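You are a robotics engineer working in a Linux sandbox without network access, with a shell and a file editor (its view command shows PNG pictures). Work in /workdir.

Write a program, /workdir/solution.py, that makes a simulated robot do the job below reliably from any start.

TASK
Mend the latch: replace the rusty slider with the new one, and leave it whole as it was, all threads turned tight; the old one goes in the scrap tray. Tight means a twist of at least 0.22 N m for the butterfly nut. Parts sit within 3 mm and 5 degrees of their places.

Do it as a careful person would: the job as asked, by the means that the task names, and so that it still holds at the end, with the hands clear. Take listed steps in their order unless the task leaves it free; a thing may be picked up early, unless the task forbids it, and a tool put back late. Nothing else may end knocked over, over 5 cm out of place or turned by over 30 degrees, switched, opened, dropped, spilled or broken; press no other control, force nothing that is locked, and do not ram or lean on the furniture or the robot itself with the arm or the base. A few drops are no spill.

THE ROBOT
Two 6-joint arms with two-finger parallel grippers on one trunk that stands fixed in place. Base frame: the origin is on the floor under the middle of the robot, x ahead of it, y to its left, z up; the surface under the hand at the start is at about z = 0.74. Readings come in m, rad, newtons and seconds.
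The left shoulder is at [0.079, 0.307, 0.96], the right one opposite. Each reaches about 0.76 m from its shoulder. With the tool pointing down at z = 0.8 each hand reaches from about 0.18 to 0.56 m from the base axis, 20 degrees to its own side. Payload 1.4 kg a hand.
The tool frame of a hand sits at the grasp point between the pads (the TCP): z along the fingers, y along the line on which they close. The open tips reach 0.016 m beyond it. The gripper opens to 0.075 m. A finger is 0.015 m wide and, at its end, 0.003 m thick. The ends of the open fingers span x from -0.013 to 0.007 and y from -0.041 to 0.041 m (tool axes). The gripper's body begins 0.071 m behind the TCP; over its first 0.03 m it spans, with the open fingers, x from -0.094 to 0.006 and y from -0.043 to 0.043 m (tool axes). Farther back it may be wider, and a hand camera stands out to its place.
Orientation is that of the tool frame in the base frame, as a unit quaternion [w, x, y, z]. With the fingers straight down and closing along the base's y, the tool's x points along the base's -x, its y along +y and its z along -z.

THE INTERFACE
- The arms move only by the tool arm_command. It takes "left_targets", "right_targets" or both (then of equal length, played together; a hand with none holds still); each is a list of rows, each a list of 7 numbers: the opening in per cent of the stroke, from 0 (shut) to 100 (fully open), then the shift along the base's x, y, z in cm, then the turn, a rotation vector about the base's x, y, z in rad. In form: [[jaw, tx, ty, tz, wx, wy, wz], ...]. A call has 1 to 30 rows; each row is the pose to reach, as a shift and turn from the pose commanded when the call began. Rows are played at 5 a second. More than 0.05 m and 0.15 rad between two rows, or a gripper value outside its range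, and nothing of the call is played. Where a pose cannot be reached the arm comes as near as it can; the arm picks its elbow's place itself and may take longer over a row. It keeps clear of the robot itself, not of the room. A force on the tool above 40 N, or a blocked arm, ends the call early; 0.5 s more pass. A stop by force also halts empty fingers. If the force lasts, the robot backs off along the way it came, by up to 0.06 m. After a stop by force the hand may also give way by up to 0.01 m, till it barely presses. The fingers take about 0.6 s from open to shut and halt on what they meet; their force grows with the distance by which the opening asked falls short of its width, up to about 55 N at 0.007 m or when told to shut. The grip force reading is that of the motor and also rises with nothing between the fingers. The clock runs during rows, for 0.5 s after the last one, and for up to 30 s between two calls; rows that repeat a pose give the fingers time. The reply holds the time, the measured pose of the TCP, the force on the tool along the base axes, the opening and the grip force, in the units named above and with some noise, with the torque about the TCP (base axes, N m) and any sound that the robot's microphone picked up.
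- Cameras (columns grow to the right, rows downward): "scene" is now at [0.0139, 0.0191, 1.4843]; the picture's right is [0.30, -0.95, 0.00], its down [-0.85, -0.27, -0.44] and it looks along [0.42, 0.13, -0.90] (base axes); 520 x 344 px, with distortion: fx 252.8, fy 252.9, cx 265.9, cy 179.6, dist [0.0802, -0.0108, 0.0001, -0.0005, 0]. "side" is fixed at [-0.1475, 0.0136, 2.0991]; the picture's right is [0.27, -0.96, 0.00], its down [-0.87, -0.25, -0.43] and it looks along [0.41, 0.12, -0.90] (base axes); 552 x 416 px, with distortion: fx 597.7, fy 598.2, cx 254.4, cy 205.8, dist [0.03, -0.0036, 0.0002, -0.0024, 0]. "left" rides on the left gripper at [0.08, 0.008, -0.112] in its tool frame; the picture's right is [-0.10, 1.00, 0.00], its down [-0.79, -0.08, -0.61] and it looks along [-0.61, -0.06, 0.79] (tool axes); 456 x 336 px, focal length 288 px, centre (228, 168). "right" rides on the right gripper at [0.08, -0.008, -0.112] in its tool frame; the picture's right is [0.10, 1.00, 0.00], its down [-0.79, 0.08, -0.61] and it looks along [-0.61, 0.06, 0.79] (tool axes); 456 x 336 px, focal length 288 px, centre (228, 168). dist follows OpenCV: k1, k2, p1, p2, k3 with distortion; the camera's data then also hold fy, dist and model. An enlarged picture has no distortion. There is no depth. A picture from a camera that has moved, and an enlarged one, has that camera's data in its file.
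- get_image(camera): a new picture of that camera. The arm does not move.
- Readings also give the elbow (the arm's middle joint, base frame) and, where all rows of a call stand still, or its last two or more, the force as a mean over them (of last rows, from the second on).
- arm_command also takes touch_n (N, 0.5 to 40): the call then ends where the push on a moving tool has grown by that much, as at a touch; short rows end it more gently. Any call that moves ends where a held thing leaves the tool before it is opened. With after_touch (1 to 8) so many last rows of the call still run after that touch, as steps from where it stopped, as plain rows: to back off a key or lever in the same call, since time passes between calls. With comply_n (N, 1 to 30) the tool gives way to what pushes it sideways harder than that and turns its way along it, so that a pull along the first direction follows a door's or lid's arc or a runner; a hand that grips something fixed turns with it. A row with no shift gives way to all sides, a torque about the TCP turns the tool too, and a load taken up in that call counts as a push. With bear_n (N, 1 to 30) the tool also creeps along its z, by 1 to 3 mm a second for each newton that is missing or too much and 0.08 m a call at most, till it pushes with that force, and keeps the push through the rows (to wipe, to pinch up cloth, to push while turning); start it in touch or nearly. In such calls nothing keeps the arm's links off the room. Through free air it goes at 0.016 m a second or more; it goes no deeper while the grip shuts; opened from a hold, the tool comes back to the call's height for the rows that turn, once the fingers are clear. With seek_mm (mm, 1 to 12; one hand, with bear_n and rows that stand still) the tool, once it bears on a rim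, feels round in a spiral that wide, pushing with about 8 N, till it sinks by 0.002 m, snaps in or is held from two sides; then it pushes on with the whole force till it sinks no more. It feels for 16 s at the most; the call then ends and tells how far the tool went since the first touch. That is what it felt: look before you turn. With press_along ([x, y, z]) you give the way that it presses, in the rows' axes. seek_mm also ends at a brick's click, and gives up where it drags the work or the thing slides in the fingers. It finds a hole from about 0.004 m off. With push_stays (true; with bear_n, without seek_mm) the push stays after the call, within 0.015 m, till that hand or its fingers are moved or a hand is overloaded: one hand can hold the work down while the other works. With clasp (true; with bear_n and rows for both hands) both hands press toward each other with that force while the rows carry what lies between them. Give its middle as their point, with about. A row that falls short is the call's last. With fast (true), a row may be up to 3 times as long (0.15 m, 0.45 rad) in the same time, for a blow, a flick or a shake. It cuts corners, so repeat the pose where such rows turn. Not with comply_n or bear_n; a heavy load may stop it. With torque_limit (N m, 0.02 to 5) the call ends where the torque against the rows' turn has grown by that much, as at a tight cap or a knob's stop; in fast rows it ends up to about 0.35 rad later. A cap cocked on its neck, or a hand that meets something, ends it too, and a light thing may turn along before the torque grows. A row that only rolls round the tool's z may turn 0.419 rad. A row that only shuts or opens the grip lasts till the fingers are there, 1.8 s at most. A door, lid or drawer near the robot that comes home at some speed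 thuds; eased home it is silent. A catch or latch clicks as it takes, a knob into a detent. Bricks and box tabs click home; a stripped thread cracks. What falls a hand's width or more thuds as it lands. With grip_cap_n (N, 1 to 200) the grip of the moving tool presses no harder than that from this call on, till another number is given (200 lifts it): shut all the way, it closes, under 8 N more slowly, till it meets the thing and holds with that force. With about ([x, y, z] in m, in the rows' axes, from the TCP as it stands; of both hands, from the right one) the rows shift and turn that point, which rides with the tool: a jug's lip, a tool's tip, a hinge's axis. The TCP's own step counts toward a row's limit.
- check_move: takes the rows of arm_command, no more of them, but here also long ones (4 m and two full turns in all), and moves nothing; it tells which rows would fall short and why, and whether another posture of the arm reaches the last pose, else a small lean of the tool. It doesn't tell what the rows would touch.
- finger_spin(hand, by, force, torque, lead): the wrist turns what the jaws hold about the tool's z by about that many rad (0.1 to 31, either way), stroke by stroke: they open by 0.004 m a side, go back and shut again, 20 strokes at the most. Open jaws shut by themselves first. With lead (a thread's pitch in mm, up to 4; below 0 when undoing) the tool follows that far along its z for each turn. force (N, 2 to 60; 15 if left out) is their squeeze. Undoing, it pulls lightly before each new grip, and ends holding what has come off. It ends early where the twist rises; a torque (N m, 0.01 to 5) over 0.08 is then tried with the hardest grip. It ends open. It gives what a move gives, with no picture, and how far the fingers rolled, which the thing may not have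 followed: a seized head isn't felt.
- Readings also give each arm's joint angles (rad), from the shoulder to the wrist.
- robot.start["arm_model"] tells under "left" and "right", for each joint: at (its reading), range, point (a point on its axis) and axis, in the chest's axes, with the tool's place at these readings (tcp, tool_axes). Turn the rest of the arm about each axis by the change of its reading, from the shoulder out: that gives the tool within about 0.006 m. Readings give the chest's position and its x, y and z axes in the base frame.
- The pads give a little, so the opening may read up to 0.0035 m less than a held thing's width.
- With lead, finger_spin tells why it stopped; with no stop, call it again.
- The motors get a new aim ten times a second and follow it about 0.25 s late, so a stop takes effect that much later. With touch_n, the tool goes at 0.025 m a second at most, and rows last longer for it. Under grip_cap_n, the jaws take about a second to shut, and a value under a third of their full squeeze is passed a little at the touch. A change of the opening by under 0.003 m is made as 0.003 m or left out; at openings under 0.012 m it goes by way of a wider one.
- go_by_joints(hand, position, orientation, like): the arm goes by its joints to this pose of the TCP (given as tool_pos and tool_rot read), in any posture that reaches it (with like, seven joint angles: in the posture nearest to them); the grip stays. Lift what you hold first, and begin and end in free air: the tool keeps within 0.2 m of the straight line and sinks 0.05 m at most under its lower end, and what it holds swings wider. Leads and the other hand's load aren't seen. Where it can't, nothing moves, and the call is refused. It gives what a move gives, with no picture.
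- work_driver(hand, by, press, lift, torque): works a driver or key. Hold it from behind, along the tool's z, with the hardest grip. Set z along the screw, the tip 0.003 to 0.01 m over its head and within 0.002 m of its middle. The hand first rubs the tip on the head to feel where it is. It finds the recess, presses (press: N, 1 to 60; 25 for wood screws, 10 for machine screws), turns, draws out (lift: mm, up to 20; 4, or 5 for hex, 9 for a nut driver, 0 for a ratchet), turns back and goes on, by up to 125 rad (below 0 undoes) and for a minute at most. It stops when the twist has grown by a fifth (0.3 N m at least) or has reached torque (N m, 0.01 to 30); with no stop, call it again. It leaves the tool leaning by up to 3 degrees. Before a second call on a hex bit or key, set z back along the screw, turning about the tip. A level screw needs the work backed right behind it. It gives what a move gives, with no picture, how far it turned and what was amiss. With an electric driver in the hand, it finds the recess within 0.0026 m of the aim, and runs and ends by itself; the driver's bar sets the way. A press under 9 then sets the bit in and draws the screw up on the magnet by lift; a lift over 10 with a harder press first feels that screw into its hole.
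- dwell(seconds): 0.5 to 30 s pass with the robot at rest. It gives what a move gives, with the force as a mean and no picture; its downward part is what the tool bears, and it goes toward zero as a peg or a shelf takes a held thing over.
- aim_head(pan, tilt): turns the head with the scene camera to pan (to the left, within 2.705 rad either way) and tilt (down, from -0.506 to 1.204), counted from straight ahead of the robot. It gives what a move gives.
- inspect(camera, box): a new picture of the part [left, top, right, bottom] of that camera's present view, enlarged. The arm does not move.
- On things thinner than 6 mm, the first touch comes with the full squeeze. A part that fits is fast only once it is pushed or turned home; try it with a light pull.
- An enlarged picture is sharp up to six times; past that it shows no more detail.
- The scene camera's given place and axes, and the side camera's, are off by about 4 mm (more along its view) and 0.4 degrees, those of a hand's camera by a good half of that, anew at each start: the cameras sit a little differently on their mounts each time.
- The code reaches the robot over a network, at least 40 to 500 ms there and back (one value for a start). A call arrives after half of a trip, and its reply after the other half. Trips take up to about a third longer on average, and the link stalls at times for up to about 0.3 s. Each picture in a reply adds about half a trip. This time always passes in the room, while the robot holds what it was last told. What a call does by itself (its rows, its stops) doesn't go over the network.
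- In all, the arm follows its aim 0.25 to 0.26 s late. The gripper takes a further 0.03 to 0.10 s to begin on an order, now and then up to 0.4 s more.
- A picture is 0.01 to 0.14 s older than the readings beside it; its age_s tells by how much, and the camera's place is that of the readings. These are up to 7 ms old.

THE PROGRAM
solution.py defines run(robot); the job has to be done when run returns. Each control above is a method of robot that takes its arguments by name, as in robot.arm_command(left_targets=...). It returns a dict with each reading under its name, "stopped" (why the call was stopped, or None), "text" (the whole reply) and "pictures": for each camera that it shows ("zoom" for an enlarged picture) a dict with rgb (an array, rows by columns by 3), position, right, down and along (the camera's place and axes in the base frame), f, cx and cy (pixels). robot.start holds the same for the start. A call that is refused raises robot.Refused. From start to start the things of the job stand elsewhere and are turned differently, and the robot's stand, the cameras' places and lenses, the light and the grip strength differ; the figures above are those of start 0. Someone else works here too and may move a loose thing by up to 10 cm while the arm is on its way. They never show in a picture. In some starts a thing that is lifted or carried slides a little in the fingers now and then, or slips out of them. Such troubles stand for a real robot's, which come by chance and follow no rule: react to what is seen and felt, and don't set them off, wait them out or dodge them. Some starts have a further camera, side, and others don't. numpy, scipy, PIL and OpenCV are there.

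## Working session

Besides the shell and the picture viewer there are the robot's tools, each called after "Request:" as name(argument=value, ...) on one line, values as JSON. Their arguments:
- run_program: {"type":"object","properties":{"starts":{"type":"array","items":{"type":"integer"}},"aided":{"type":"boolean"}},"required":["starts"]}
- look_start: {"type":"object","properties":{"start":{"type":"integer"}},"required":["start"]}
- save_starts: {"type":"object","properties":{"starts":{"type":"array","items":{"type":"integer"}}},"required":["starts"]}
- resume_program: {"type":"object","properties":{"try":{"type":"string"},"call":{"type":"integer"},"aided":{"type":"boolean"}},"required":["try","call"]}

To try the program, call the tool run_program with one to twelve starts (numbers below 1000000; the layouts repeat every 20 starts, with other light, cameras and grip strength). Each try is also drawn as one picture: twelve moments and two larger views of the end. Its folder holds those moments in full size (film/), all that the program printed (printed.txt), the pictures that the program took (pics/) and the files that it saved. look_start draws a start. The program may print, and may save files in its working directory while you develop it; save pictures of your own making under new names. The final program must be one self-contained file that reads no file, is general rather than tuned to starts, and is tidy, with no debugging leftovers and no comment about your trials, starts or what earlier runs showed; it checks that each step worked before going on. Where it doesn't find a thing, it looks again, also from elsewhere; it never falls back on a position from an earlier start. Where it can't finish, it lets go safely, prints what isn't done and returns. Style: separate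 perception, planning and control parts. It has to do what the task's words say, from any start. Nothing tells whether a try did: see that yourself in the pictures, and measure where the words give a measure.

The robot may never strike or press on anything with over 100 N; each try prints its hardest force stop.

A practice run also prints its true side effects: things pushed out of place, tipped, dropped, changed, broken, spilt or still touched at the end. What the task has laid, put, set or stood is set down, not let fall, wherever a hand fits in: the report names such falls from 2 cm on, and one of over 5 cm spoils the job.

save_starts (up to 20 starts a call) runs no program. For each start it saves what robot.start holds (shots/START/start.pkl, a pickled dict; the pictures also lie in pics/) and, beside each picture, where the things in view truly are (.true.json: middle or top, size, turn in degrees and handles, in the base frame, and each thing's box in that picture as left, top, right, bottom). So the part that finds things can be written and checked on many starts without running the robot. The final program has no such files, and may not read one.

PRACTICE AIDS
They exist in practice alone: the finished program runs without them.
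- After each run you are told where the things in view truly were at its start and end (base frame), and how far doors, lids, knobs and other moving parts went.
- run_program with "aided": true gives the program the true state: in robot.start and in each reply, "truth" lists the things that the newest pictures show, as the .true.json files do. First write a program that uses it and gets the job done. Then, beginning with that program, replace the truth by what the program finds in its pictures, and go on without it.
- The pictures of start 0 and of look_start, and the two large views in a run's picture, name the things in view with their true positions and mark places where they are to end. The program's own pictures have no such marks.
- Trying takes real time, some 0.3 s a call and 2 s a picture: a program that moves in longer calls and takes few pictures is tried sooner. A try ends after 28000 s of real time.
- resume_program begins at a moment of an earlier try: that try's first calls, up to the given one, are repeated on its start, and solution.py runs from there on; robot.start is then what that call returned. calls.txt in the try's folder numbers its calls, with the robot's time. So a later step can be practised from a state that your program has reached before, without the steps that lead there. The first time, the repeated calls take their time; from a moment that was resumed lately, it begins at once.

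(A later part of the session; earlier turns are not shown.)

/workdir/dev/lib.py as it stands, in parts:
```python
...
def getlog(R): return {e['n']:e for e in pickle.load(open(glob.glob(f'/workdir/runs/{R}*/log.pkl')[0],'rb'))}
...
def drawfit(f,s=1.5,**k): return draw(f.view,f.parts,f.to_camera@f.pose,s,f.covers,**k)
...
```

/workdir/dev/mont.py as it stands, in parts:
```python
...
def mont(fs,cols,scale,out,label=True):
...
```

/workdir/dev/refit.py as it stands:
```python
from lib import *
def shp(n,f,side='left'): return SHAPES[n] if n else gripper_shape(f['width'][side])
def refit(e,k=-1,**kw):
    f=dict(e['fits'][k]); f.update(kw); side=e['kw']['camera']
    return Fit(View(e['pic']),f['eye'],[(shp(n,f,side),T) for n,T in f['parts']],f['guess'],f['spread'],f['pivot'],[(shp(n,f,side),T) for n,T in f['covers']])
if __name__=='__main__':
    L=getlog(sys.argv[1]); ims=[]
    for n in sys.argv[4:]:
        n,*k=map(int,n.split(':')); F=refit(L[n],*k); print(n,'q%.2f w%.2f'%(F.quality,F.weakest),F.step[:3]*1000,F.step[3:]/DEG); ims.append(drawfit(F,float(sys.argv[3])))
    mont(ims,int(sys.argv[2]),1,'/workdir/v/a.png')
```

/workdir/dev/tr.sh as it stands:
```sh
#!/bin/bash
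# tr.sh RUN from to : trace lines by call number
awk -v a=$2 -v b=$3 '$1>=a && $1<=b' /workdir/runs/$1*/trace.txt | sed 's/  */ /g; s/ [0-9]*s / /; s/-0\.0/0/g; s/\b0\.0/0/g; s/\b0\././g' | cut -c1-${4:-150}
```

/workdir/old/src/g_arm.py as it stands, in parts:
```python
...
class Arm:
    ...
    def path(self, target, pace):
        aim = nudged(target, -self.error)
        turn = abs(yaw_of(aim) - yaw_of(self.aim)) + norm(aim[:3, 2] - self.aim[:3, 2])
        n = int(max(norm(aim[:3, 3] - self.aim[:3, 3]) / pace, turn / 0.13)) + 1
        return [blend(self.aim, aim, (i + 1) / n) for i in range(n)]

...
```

View /workdir/runs/025_start77/film.png

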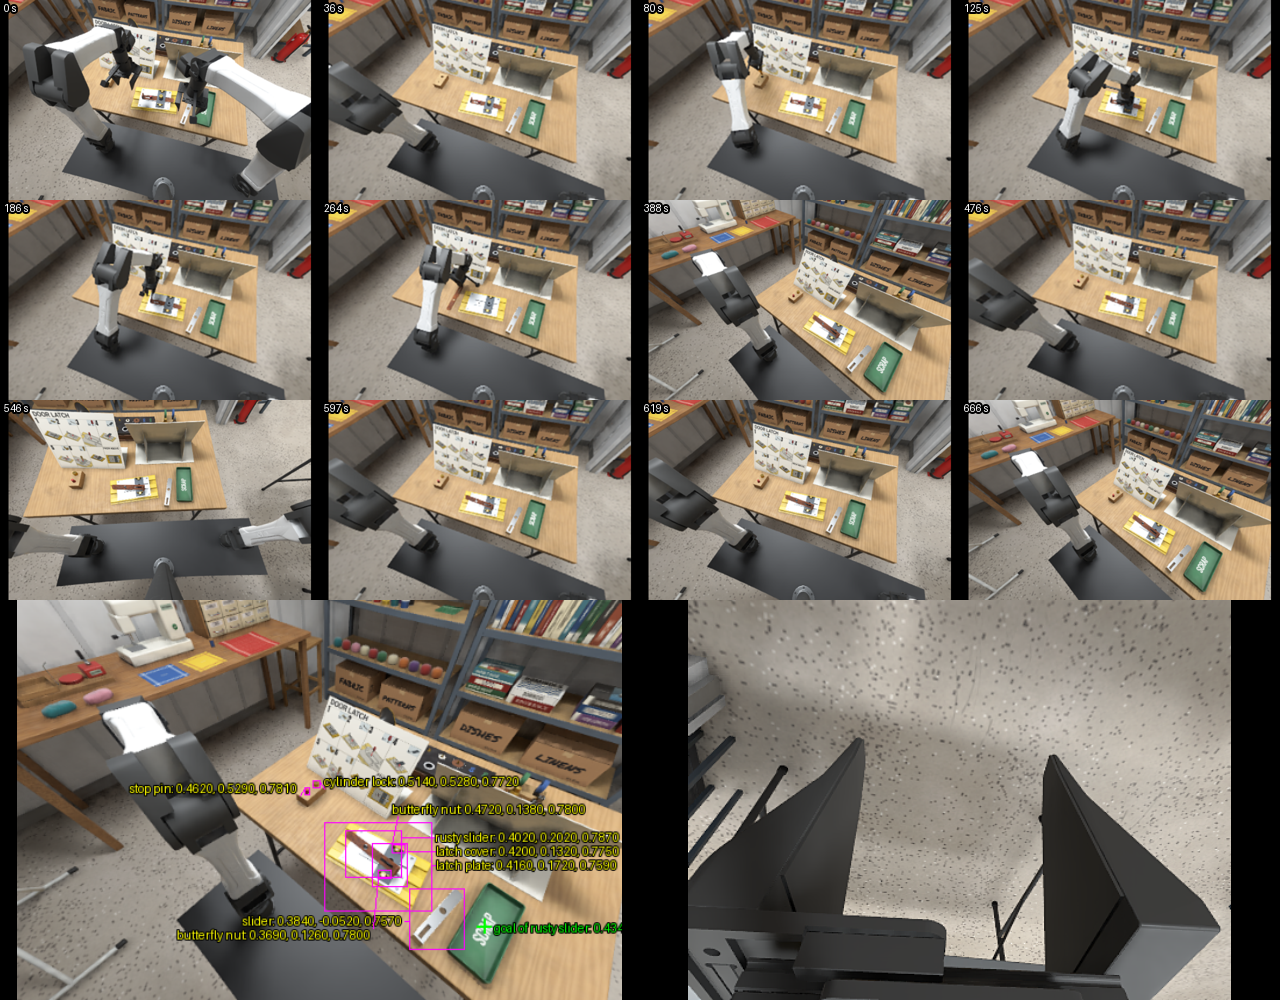

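```bash
cd /workdir; for f in runs/02[0135]_start*/trace.txt; do echo -n "${f:5:12} "; awk '/MOVE (rusty|new)/{printf "%s:%s>%s ",substr($4,1,1),$7,$8} /TROUBLE.*left the tool/{printf "DROP "}' $f; echo; done; grep -h "in_fingers rusty" runs/025_start{64,69,61,65}/trace.txt | cut -d' ' -f1,9- | head -60 | paste - - ; ls runs/025_start77/pics | head; cat runs/025_start77/calls.txt | sed -n 96,101p
```

```text
020_start31/ r:w6/90/-20>tray n:w6/90/0>plate 
021_start40/ r:w6/90/0>None r:w6/-90/-20>tray r:w6/-90/-20>tray r:w6/-90/-20>tray n:w6/90/0>None n:w6/90/0>plate 
021_start42/ r:w6/90/0>None r:w6/-90/10>tray n:w6/90/-30>plate 
021_start46/ r:w6/90/-10>None r:w6/90/0>tray n:w6/90/0>None n:w6/90/-10>plate 
021_start48/ r:w6/90/0>None r:w6/90/-10>tray n:w30/180/-15>None n:w6/90/0>plate 
021_start50/ r:w6/90/0>None r:w6/90/-20>tray n:w30/180/-15>None n:w6/90/-20>None n:w6/90/-20>None n:w6/90/-20>None n:w6/90/-20>None n:w6/90/-20>None n:w6/90/-10>plate 
021_start54/ r:w6/90/10>tray n:w6/-90/20>None n:w6/90/0>plate 
025_start61/ r:w6/90/-10>None r:w6/-90/0>tray n:w6/-90/0>None n:w6/90/-10>plate 
025_start63/ r:w6/90/0>None r:w6/-90/-20>tray n:w6/-90/-10>None n:w6/-90/0>None n:w6/90/0>plate 
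025_start64/ r:w6/90/-30>tray n:w6/90/-40>plate 
025_start65/ r:w6/90/0>None r:w6/90/-30>tray n:w6/90/20>plate 
025_start67/ r:w6/90/-40>tray DROP 
025_start69/ r:w6/90/10>tray n:w6/90/-30>plate 
025_start71/ r:w6/90/-30>tray DROP 
025_start72/ r:w6/90/0>None r:w6/-90/0>tray n:w6/90/-20>plate 
025_start73/ r:w6/90/-40>tray DROP 
025_start75/ DROP 
025_start76/ r:w6/90/0>None r:w6/-90/-30>tray r:w6/-90/-30>tray r:w6/-90/-31>tray r:w6/-91/-31>tray r:w6/-91/-31>tray 
025_start77/ r:w6/90/0>None r:w6/-90/-30>tray DROP r:w6/-90/-30>tray DROP 
92 q0.72 w0.54 n295 [1.5 0.6 -0.4][0.0 -0.3 -0.4]	108 q0.64 w0.53 n287 [1.2 0.6 -1.3][0.3 0.9 -0.4]
111 q0.54 w0.44 n289 [0.1 0.0 -0.5][-0.4 -3.1 0.1]	85 q0.55 w0.54 n314 [-0.4 0.4 -2.1][1.0 -1.9 0.2]
102 q0.64 w0.55 n310 [1.2 0.4 0.5][0.1 0.8 -0.4]	105 q0.63 w0.51 n308 [0.1 0.1 -0.4][0.1 -0.7 0.0]
102 q0.69 w0.45 n299 [1.2 0.5 -0.2][0.0 0.3 -0.1]	119 q0.74 w0.48 n267 [1.5 -0.1 1.0][0.2 -0.1 0.2]
134 q0.61 w0.53 n272 [0.7 0.0 0.5][0.0 0.4 -0.1]	150 q0.66 w0.52 n303 [1.3 0.2 0.2][-0.0 0.2 -0.1]
154 q0.66 w0.46 n299 [-0.0 -0.1 0.1][0.0 -0.5 -0.1]	95 q0.65 w0.45 n325 [1.2 0.3 -1.1][0.2 -0.8 0.1]
111 q0.65 w0.52 n318 [1.5 0.6 0.7][-0.2 0.2 -0.2]	128 q0.59 w0.36 n312 [0.3 -0.2 -0.5][0.3 -1.5 0.2]
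131 q0.62 w0.43 n312 [-0.1 -0.1 -0.1][0.3 -0.8 -0.1]	
000_left.json
000_left.png
000_right.json
000_right.png
000_scene.json
000_scene.png
000_side.json
000_side.png
001_zoom.json
001_zoom.png
96 258.8 s get_image
97 264.1 s arm_command
98 265.6 s arm_command
99 267.8 s arm_command
100 268.6 s arm_command
101 269.7 s arm_command
```

```bash
cd /workdir; n=$(grep -m1 "MOVE new slider.*plate" runs/025_start61/trace.txt | cut -d' ' -f1); dev/tr.sh 025_start61 $((n+18)) 400 120 | grep -v "examine\|settle\|nut yaw\|travel\|grasp\|draw_peg\|locate holder"
```

```text
160 enter_slider z28 off [1.3 -3.0 2.9][-1.0 -.3 0] F [-2 -1 -2] w6.7 
161 slide z25 off [5.4 -5.1 5.9][-1.8 -1.4 .1] F [2 1 -0] w6.7 
162 slide z24 off [5.9 -3.1 5.7][-1.5 -1.5 .2] F [0 1 -1] w6.7 
165 MOVED []
167 fit locate plate q0.51 w0.34 n977 [0 -1.4 -2.2][1.0 -.7 .6]
169 fit locate plate q0.55 w0.38 n905 [.9 -.2 -.6][0 0 0]
169 fit measure rusty slider q0.59 w0.47 n368 [.5 -.1 0][0 0 0]
172 slide z26 off [6.8 -3.1 6.3][-1.8 -1.7 -.3] F [-0 2 2] w6.7 
173 slide z26 off [8.0 -5.0 6.3][-2.0 -1.7 -.3] F [0 1 0] w6.7 
174 fit locate plate q0.65 w0.61 n597 [.4 3.2 2.2][-.6 1.2 -.8]
175 slide z26 off [7.4 -3.6 4.5][-1.6 -1.6 .2] F [-2 -2 -0] w6.7 
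176 slide z26 off [7.3 -4.8 4.5][-1.5 -1.5 .2] F [-1 0 1] w6.7 
177 slide z26 off [7.3 -5.7 4.5][-1.7 -1.8 0] F [-1 -0 0] w6.7 
178 slide z26 off [7.4 -5.3 4.9][-1.7 -1.5 0] F [1 0 0] w6.7 
179 fit locate plate q0.67 w0.62 n613 [-.1 .6 .1][0 .2 -.1]
182 MOVE pin left w15/0/0 plate [-28 0 6] 0
192 fit in_fingers pin q0.42 w0.22 n68 [1.1 .1 1.4][0 -1.1 0]
196 fit locate plate q0.57 w0.55 n1079 [.5 -1.1 -3.9][-.6 -1.1 1.2]
198 fit in_fingers pin q0.48 w0.36 n67 [-.7 .1 .9][.2 -.9 0]
199 fit locate plate q0.59 w0.57 n905 [.2 1.8 0][-.4 -.1 .3]
201 pass_rim z38 off [1.5 .5 3.4][.2 -.5 -.2] F [0 0 2] w14.3 
203 pass_rim z30 off [3.3 1.5 5.4][.4 -.6 .1] F [-1 -0 3] w14.3 
204 insert_peg z25 off [1.6 .8 9.2][.5 -.4 -.1] F [-0 -0 5] w14.3 
205 insert_peg z22 off [4.4 1.7 12.0][.7 -.9 -.1] F [2 -0 8] w14.3 
207 insert_peg z19 off [7.0 3.0 14.4][1.1 -1.4 .1] F [-1 -0 8] w14.3 
207 TROUBLE the pin sticks in its hole
207 SURVEY
207 FREE_HANDS
225 MOVE pin left w15/0/0 plate [-28 0 6] 0
228 fit locate plate q0.61 w0.59 n1189 [.1 -1.0 -.2][-.3 .4 -.5]
230 fit locate plate q0.60 w0.59 n1103 [.3 .9 -.1][.1 0 .3]
235 fit in_fingers pin q0.50 w0.30 n62 [-.2 0 .3][-.1 -1.7 0]
236 fit locate plate q0.59 w0.56 n962 [-.2 -.7 .4][0 -.1 0]
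238 fit locate plate q0.60 w0.58 n1047 [-.5 .1 .4][0 0 -.1]
240 fit in_fingers pin q0.48 w0.31 n63 [-.3 .1 .5][-.2 -.5 0]
241 fit locate plate q0.61 w0.58 n959 [.5 .4 -.4][-.1 0 .2]
245 pass_rim z41 off [1.3 .3 3.7][.3 -.4 -.2] F [-2 -0 2] w13.5 
247 pass_rim z41 off [1.3 .6 3.7][.3 -.3 -.2] F [-2 0 1] w13.5 
249 pass_rim z41 off [1.6 .5 3.4][.6 -.2 0] F [1 -0 2] w13.5 
251 pass_rim z33 off [3.4 1.5 5.8][.6 -.8 -.1] F [0 0 3] w13.5 
253 pass_rim z33 off [3.6 1.0 5.6][.8 -.6 0] F [1 0 3] w13.5 
254 insert_peg z28 off [1.3 1.2 9.0][.5 -.3 0] F [-1 -1 5] w13.5 
255 insert_peg z25 off [4.0 2.0 11.6][.8 -1.0 0] F [-2 -1 7] w13.5 
257 insert_peg z21 off [6.9 3.3 14.4][1.5 -1.6 -.1] F [-2 -2 9] w13.5 
257 TROUBLE the pin sticks in its hole
257 SURVEY
257 FREE_HANDS
275 MOVE pin left w15/0/0 plate [-28 0 6] 0
278 fit locate plate q0.61 w0.58 n1201 [-.2 -.8 -.1][-.1 0 -.3]
280 fit locate plate q0.59 w0.57 n1073 [.2 .4 -.2][0 0 .2]
285 fit in_fingers pin q0.52 w0.37 n68 [-1.7 .1 .2][.1 -2.0 0]
286 fit locate plate q0.60 w0.58 n969 [-.1 -.3 .3][.1 0 0]
288 fit locate plate q0.59 w0.57 n1037 [-.2 .2 .4][0 .1 -.1]
290 fit in_fingers pin q0.53 w0.37 n67 [-.2 0 .2][-.1 -.3 0]
291 fit locate plate q0.59 w0.57 n916 [.5 -.2 -.3][0 -.1 .1]
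293 pass_rim z40 off [1.0 .8 3.4][.4 -.3 .3] F [0 1 2] w13.2 
295 pass_rim z32 off [3.1 2.4 5.1][.6 -.4 .1] F [0 -1 1] w13.2 
296 insert_peg z27 off [1.0 1.7 8.6][.5 -.2 0] F [-0 -0 6] w13.2 
297 insert_peg z24 off [3.8 2.7 11.5][.9 -.9 .1] F [-2 -1 8] w13.2 
299 insert_peg z21 off [6.8 4.0 14.0][1.2 -1.3 0] F [-0 -1 8] w13.2 
300 push_home z16 off [11.0 5.3 18.5][1.8 -2.4 -.1] F [-2 -0 9] w13.2 
301 !! arm_command ['heard: snap']
301 push_home z7 off [17.4 8.6 22.6][3.0 -3.4 0] F [1 -0 12] w13.2 heard: snap
302 push_home z29 off [-.1 .8 1.6][0 0 .2] F [0 -0 1] w13.2 
303 push_home z33 off [-2.8 -.9 -1.5][-.4 .5 .3] F [-1 0 -0] w13.2 
307 fit locate plate q0.62 w0.59 n1114 [-.7 1.5 .2][0 .2 .1]
307 fit measure pin q0.68 w0.64 n63 [0 .1 0][0 0 0]
307 MOVED []
307 TIGHTEN first nut
309 fit locate plate q0.57 w0.54 n1934 [-.8 -2.6 .4][-.3 .1 -.3]
311 fit locate plate q0.59 w0.57 n1565 [.3 -.1 0][.1 .1 0]
326 TIGHTEN second nut
328 fit locate plate q0.63 w0.60 n909 [-.9 3.1 .9][0 -.1 .4]
330 fit locate plate q0.62 w0.60 n864 [.3 -.9 -.3][0 0 -.1]
344 MOVE lock left w24/0/0 plate [40 0 10] 0
356 fit in_fingers lock q0.66 w0.65 n236 [.8 -.1 .6][-.2 -.4 0]
360 fit locate plate q0.66 w0.62 n993 [2.7 2.6 -.2][.1 -.1 .8]
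362 fit in_fingers lock q0.62 w0.56 n236 [0 0 0][.1 -.1 0]
363 fit locate plate q0.64 w0.61 n989 [.1 0 .3][-.1 0 .1]
365 pass_rim z75 off [.9 -.5 -.3][0 -.2 .1] F [0 -0 -1] w23.0 
367 pass_rim z52 off [2.0 -.4 .7][0 -.5 .1] F [-2 -0 -2] w23.0 
368 insert_peg z46 off [1.0 -1.3 2.1][-.3 -.2 -.1] F [-0 0 -1] w23.0 
369 push_home z33 off [10.5 2.0 13.9][1.0 -2.3 0] F [0 -1 7] w23.0 
370 push_home z25 off [17.0 3.6 22.4][1.5 -3.9 -.2] F [0 -1 10] w23.0 
371 !! arm_command ['heard: snap']
371 push_home z16 off [23.2 5.4 29.6][2.4 -5.1 -.5] F [-2 1 15] w23.0 heard: snap
372 !! arm_command ['heard: pop']
372 push_home z47 off [.3 .6 .2][.2 -.2 -.2] F [-1 0 -0] w23.0 heard: pop
373 push_home z51 off [-2.1 0 -.9][-.1 .6 .3] F [-1 0 -2] w23.0 
377 fit locate plate q0.63 w0.61 n1233 [-.2 -.2 .2][.2 .2 0]
377 fit measure lock q0.69 w0.67 n132 [0 .1 .6][0 0 0]
377 MOVED []
377 SURVEY
377 FREE_HANDS
392 FREE_HANDS
```

```bash
cd /workdir; grep -H "locate tray" runs/02[15]_start*/trace.txt | cut -c6-17,28-120; grep -H "measure \(lock\|pin\)" runs/02[15]_start*/trace.txt | awk -F: '{split($2,a," "); if(a[1]>150) print substr($1,6,11),a[1],a[5],a[6],a[9],a[10],a[11]}' | paste - -; dev/tr.sh 025_start63 113 116
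```

```text
021_start40/221 663s   fit locate tray q0.67 w0.54 n117 [-3.3 -4.0 3.0][-0.0 -0.1 -0.0]
021_start42/132 326s   fit locate tray q0.76 w0.74 n296 [-0.2 -4.8 -3.9][-3.0 0.4 -0.6]
021_start46/120 348s   fit locate tray q0.69 w0.23 n67 [-1.1 -6.7 -1.6][-0.3 -0.0 -0.1]
021_start48/112 309s   fit locate tray q0.84 w0.83 n63 [-7.2 -3.3 0.2][-0.1 0.4 -0.1]
021_start50/105 275s   fit locate tray q0.77 w0.62 n94 [-3.6 -4.5 0.5][-0.2 0.6 -0.4]
021_start54/130 320s   fit locate tray q0.68 w0.64 n233 [-6.0 -6.8 1.7][-0.9 -0.6 0.0]
025_start61/120 323s   fit locate tray q0.77 w0.64 n92 [6.1 -0.3 -2.8][-0.2 -0.2 0.1]
025_start63/109 313s   fit locate tray q0.82 w0.58 n63 [-3.6 -4.4 3.0][-0.3 0.3 -0.5]
025_start64/93 264s   fit locate tray q0.60 w0.09 n51 [0.7 0.3 -0.3][-0.1 -0.0 0.5]
025_start64/93 264s   fit locate tray q0.59 w0.46 n133 [9.1 1.7 5.7][-1.1 -0.0 -0.1]
025_start65/112 319s   fit locate tray q0.81 w0.80 n91 [5.2 -0.3 0.9][-0.2 0.0 0.3]
025_start69/86 238s   fit locate tray q0.79 w0.77 n258 [-1.0 -4.7 2.2][-0.5 -0.6 0.1]
025_start72/109 311s   fit locate tray q0.74 w0.69 n226 [-4.2 1.6 2.9][-1.9 0.2 0.3]
025_start76/104 312s   fit locate tray q0.78 w0.39 n56 [-2.0 -5.6 7.5][-0.9 0.0 -0.6]
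025_start76/104 312s   fit locate tray q0.80 w0.48 n56 [-2.2 -7.6 6.5][-1.1 -0.3 -0.6]
025_start76/128 379s   fit locate tray q0.77 w0.32 n56 [-0.1 -5.5 7.5][-0.9 -0.1 -0.5]
025_start76/128 379s   fit locate tray q0.80 w0.50 n55 [0.1 -8.4 7.0][-1.1 -0.4 -0.4]
025_start76/152 446s   fit locate tray q0.78 w0.39 n56 [-1.2 -5.6 7.6][-0.9 -0.0 -0.6]
025_start76/152 446s   fit locate tray q0.80 w0.49 n56 [-1.4 -7.7 6.5][-1.1 -0.3 -0.6]
025_start76/176 513s   fit locate tray q0.78 w0.38 n56 [-1.2 -5.5 7.6][-0.9 -0.0 -0.6]
025_start76/176 513s   fit locate tray q0.80 w0.49 n56 [-1.4 -7.7 6.6][-1.1 -0.3 -0.6]
025_start76/200 583s   fit locate tray q0.77 w0.26 n55 [-1.3 -5.4 7.4][-0.9 -0.0 -0.6]
025_start76/200 583s   fit locate tray q0.80 w0.52 n55 [-1.1 -8.4 7.2][-1.1 -0.4 -0.5]
025_start61 307 pin q0.68 [-0.0 0.1 0.0][-0.0	025_start61 377 lock q0.69 [-0.0 0.1 0.6][-0.0
025_start63 215 pin q0.71 [0.0 -0.0 0.1][0.0	025_start64 178 pin q0.67 [-0.1 0.2 0.9][-0.0
025_start65 183 pin q0.73 [-0.0 0.0 0.1][-0.0	025_start65 255 lock q0.65 [-0.0 0.0 0.2][-0.0
025_start69 162 pin q0.71 [0.1 0.1 0.7][-0.0	025_start69 233 lock q0.69 [-0.0 0.0 0.1][-0.0
025_start72 189 pin q0.71 [-0.0 -0.1 -0.0][0.0	025_start72 255 lock q0.79 [0.0 0.0 0.7][-0.0
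114 MOVED []
114 FIT_SLIDER
114 MOVE new slider left w6/-90/-10 None [440 0 740] -30
115 travel left [384 -5 802] off [0 -3.1 10.0][-.9 -.5 -.7] trim [.2 .8 .8][.2 0 0]
116 fit locate rusty slider q0.10 w0.00 n270 [-8.8 13.4 -6.2][.5 .7 1.6]
116 fit locate rusty slider q0.34 w0.00 n63 [-24.0 32.2 -14.4][2.3 2.0 1.8]
116 TROUBLE the new slider is not where it was
116 SURVEY
116 FREE_HANDS
```

```bash
cd /workdir/dev; cat > /tmp/a.py <<'E'
import sys; sys.path.insert(0,'/workdir/dev')
from refit import *
ims=[]
for r,n,k in (('025_start76',104,0),('025_start63',109,0),('025_start63',116,0)):
    F=refit(getlog(r)[n],k); ims.append(drawfit(F,1.3))
L=getlog('025_start63'); w=[e for e in L.values() if e['kw'].get('camera')=='scene' and 'box' not in e['kw']]
ims+=[cv2.resize(e['pic']['rgb'][40:260,120:420,::-1],ims[0].shape[1::-1]) for e in w[:2]]
mont(ims,3,1,'/workdir/v/a.png')
E
python3 /tmp/a.py; grep "examine new" ../runs/025_start63/trace.txt | head -5
```

```text
21 17s  examine new slider 0.64 [472 47 740] [0 0 30]
132 346s  examine new slider 0.64 [402 61 740] [0 0 31]
```

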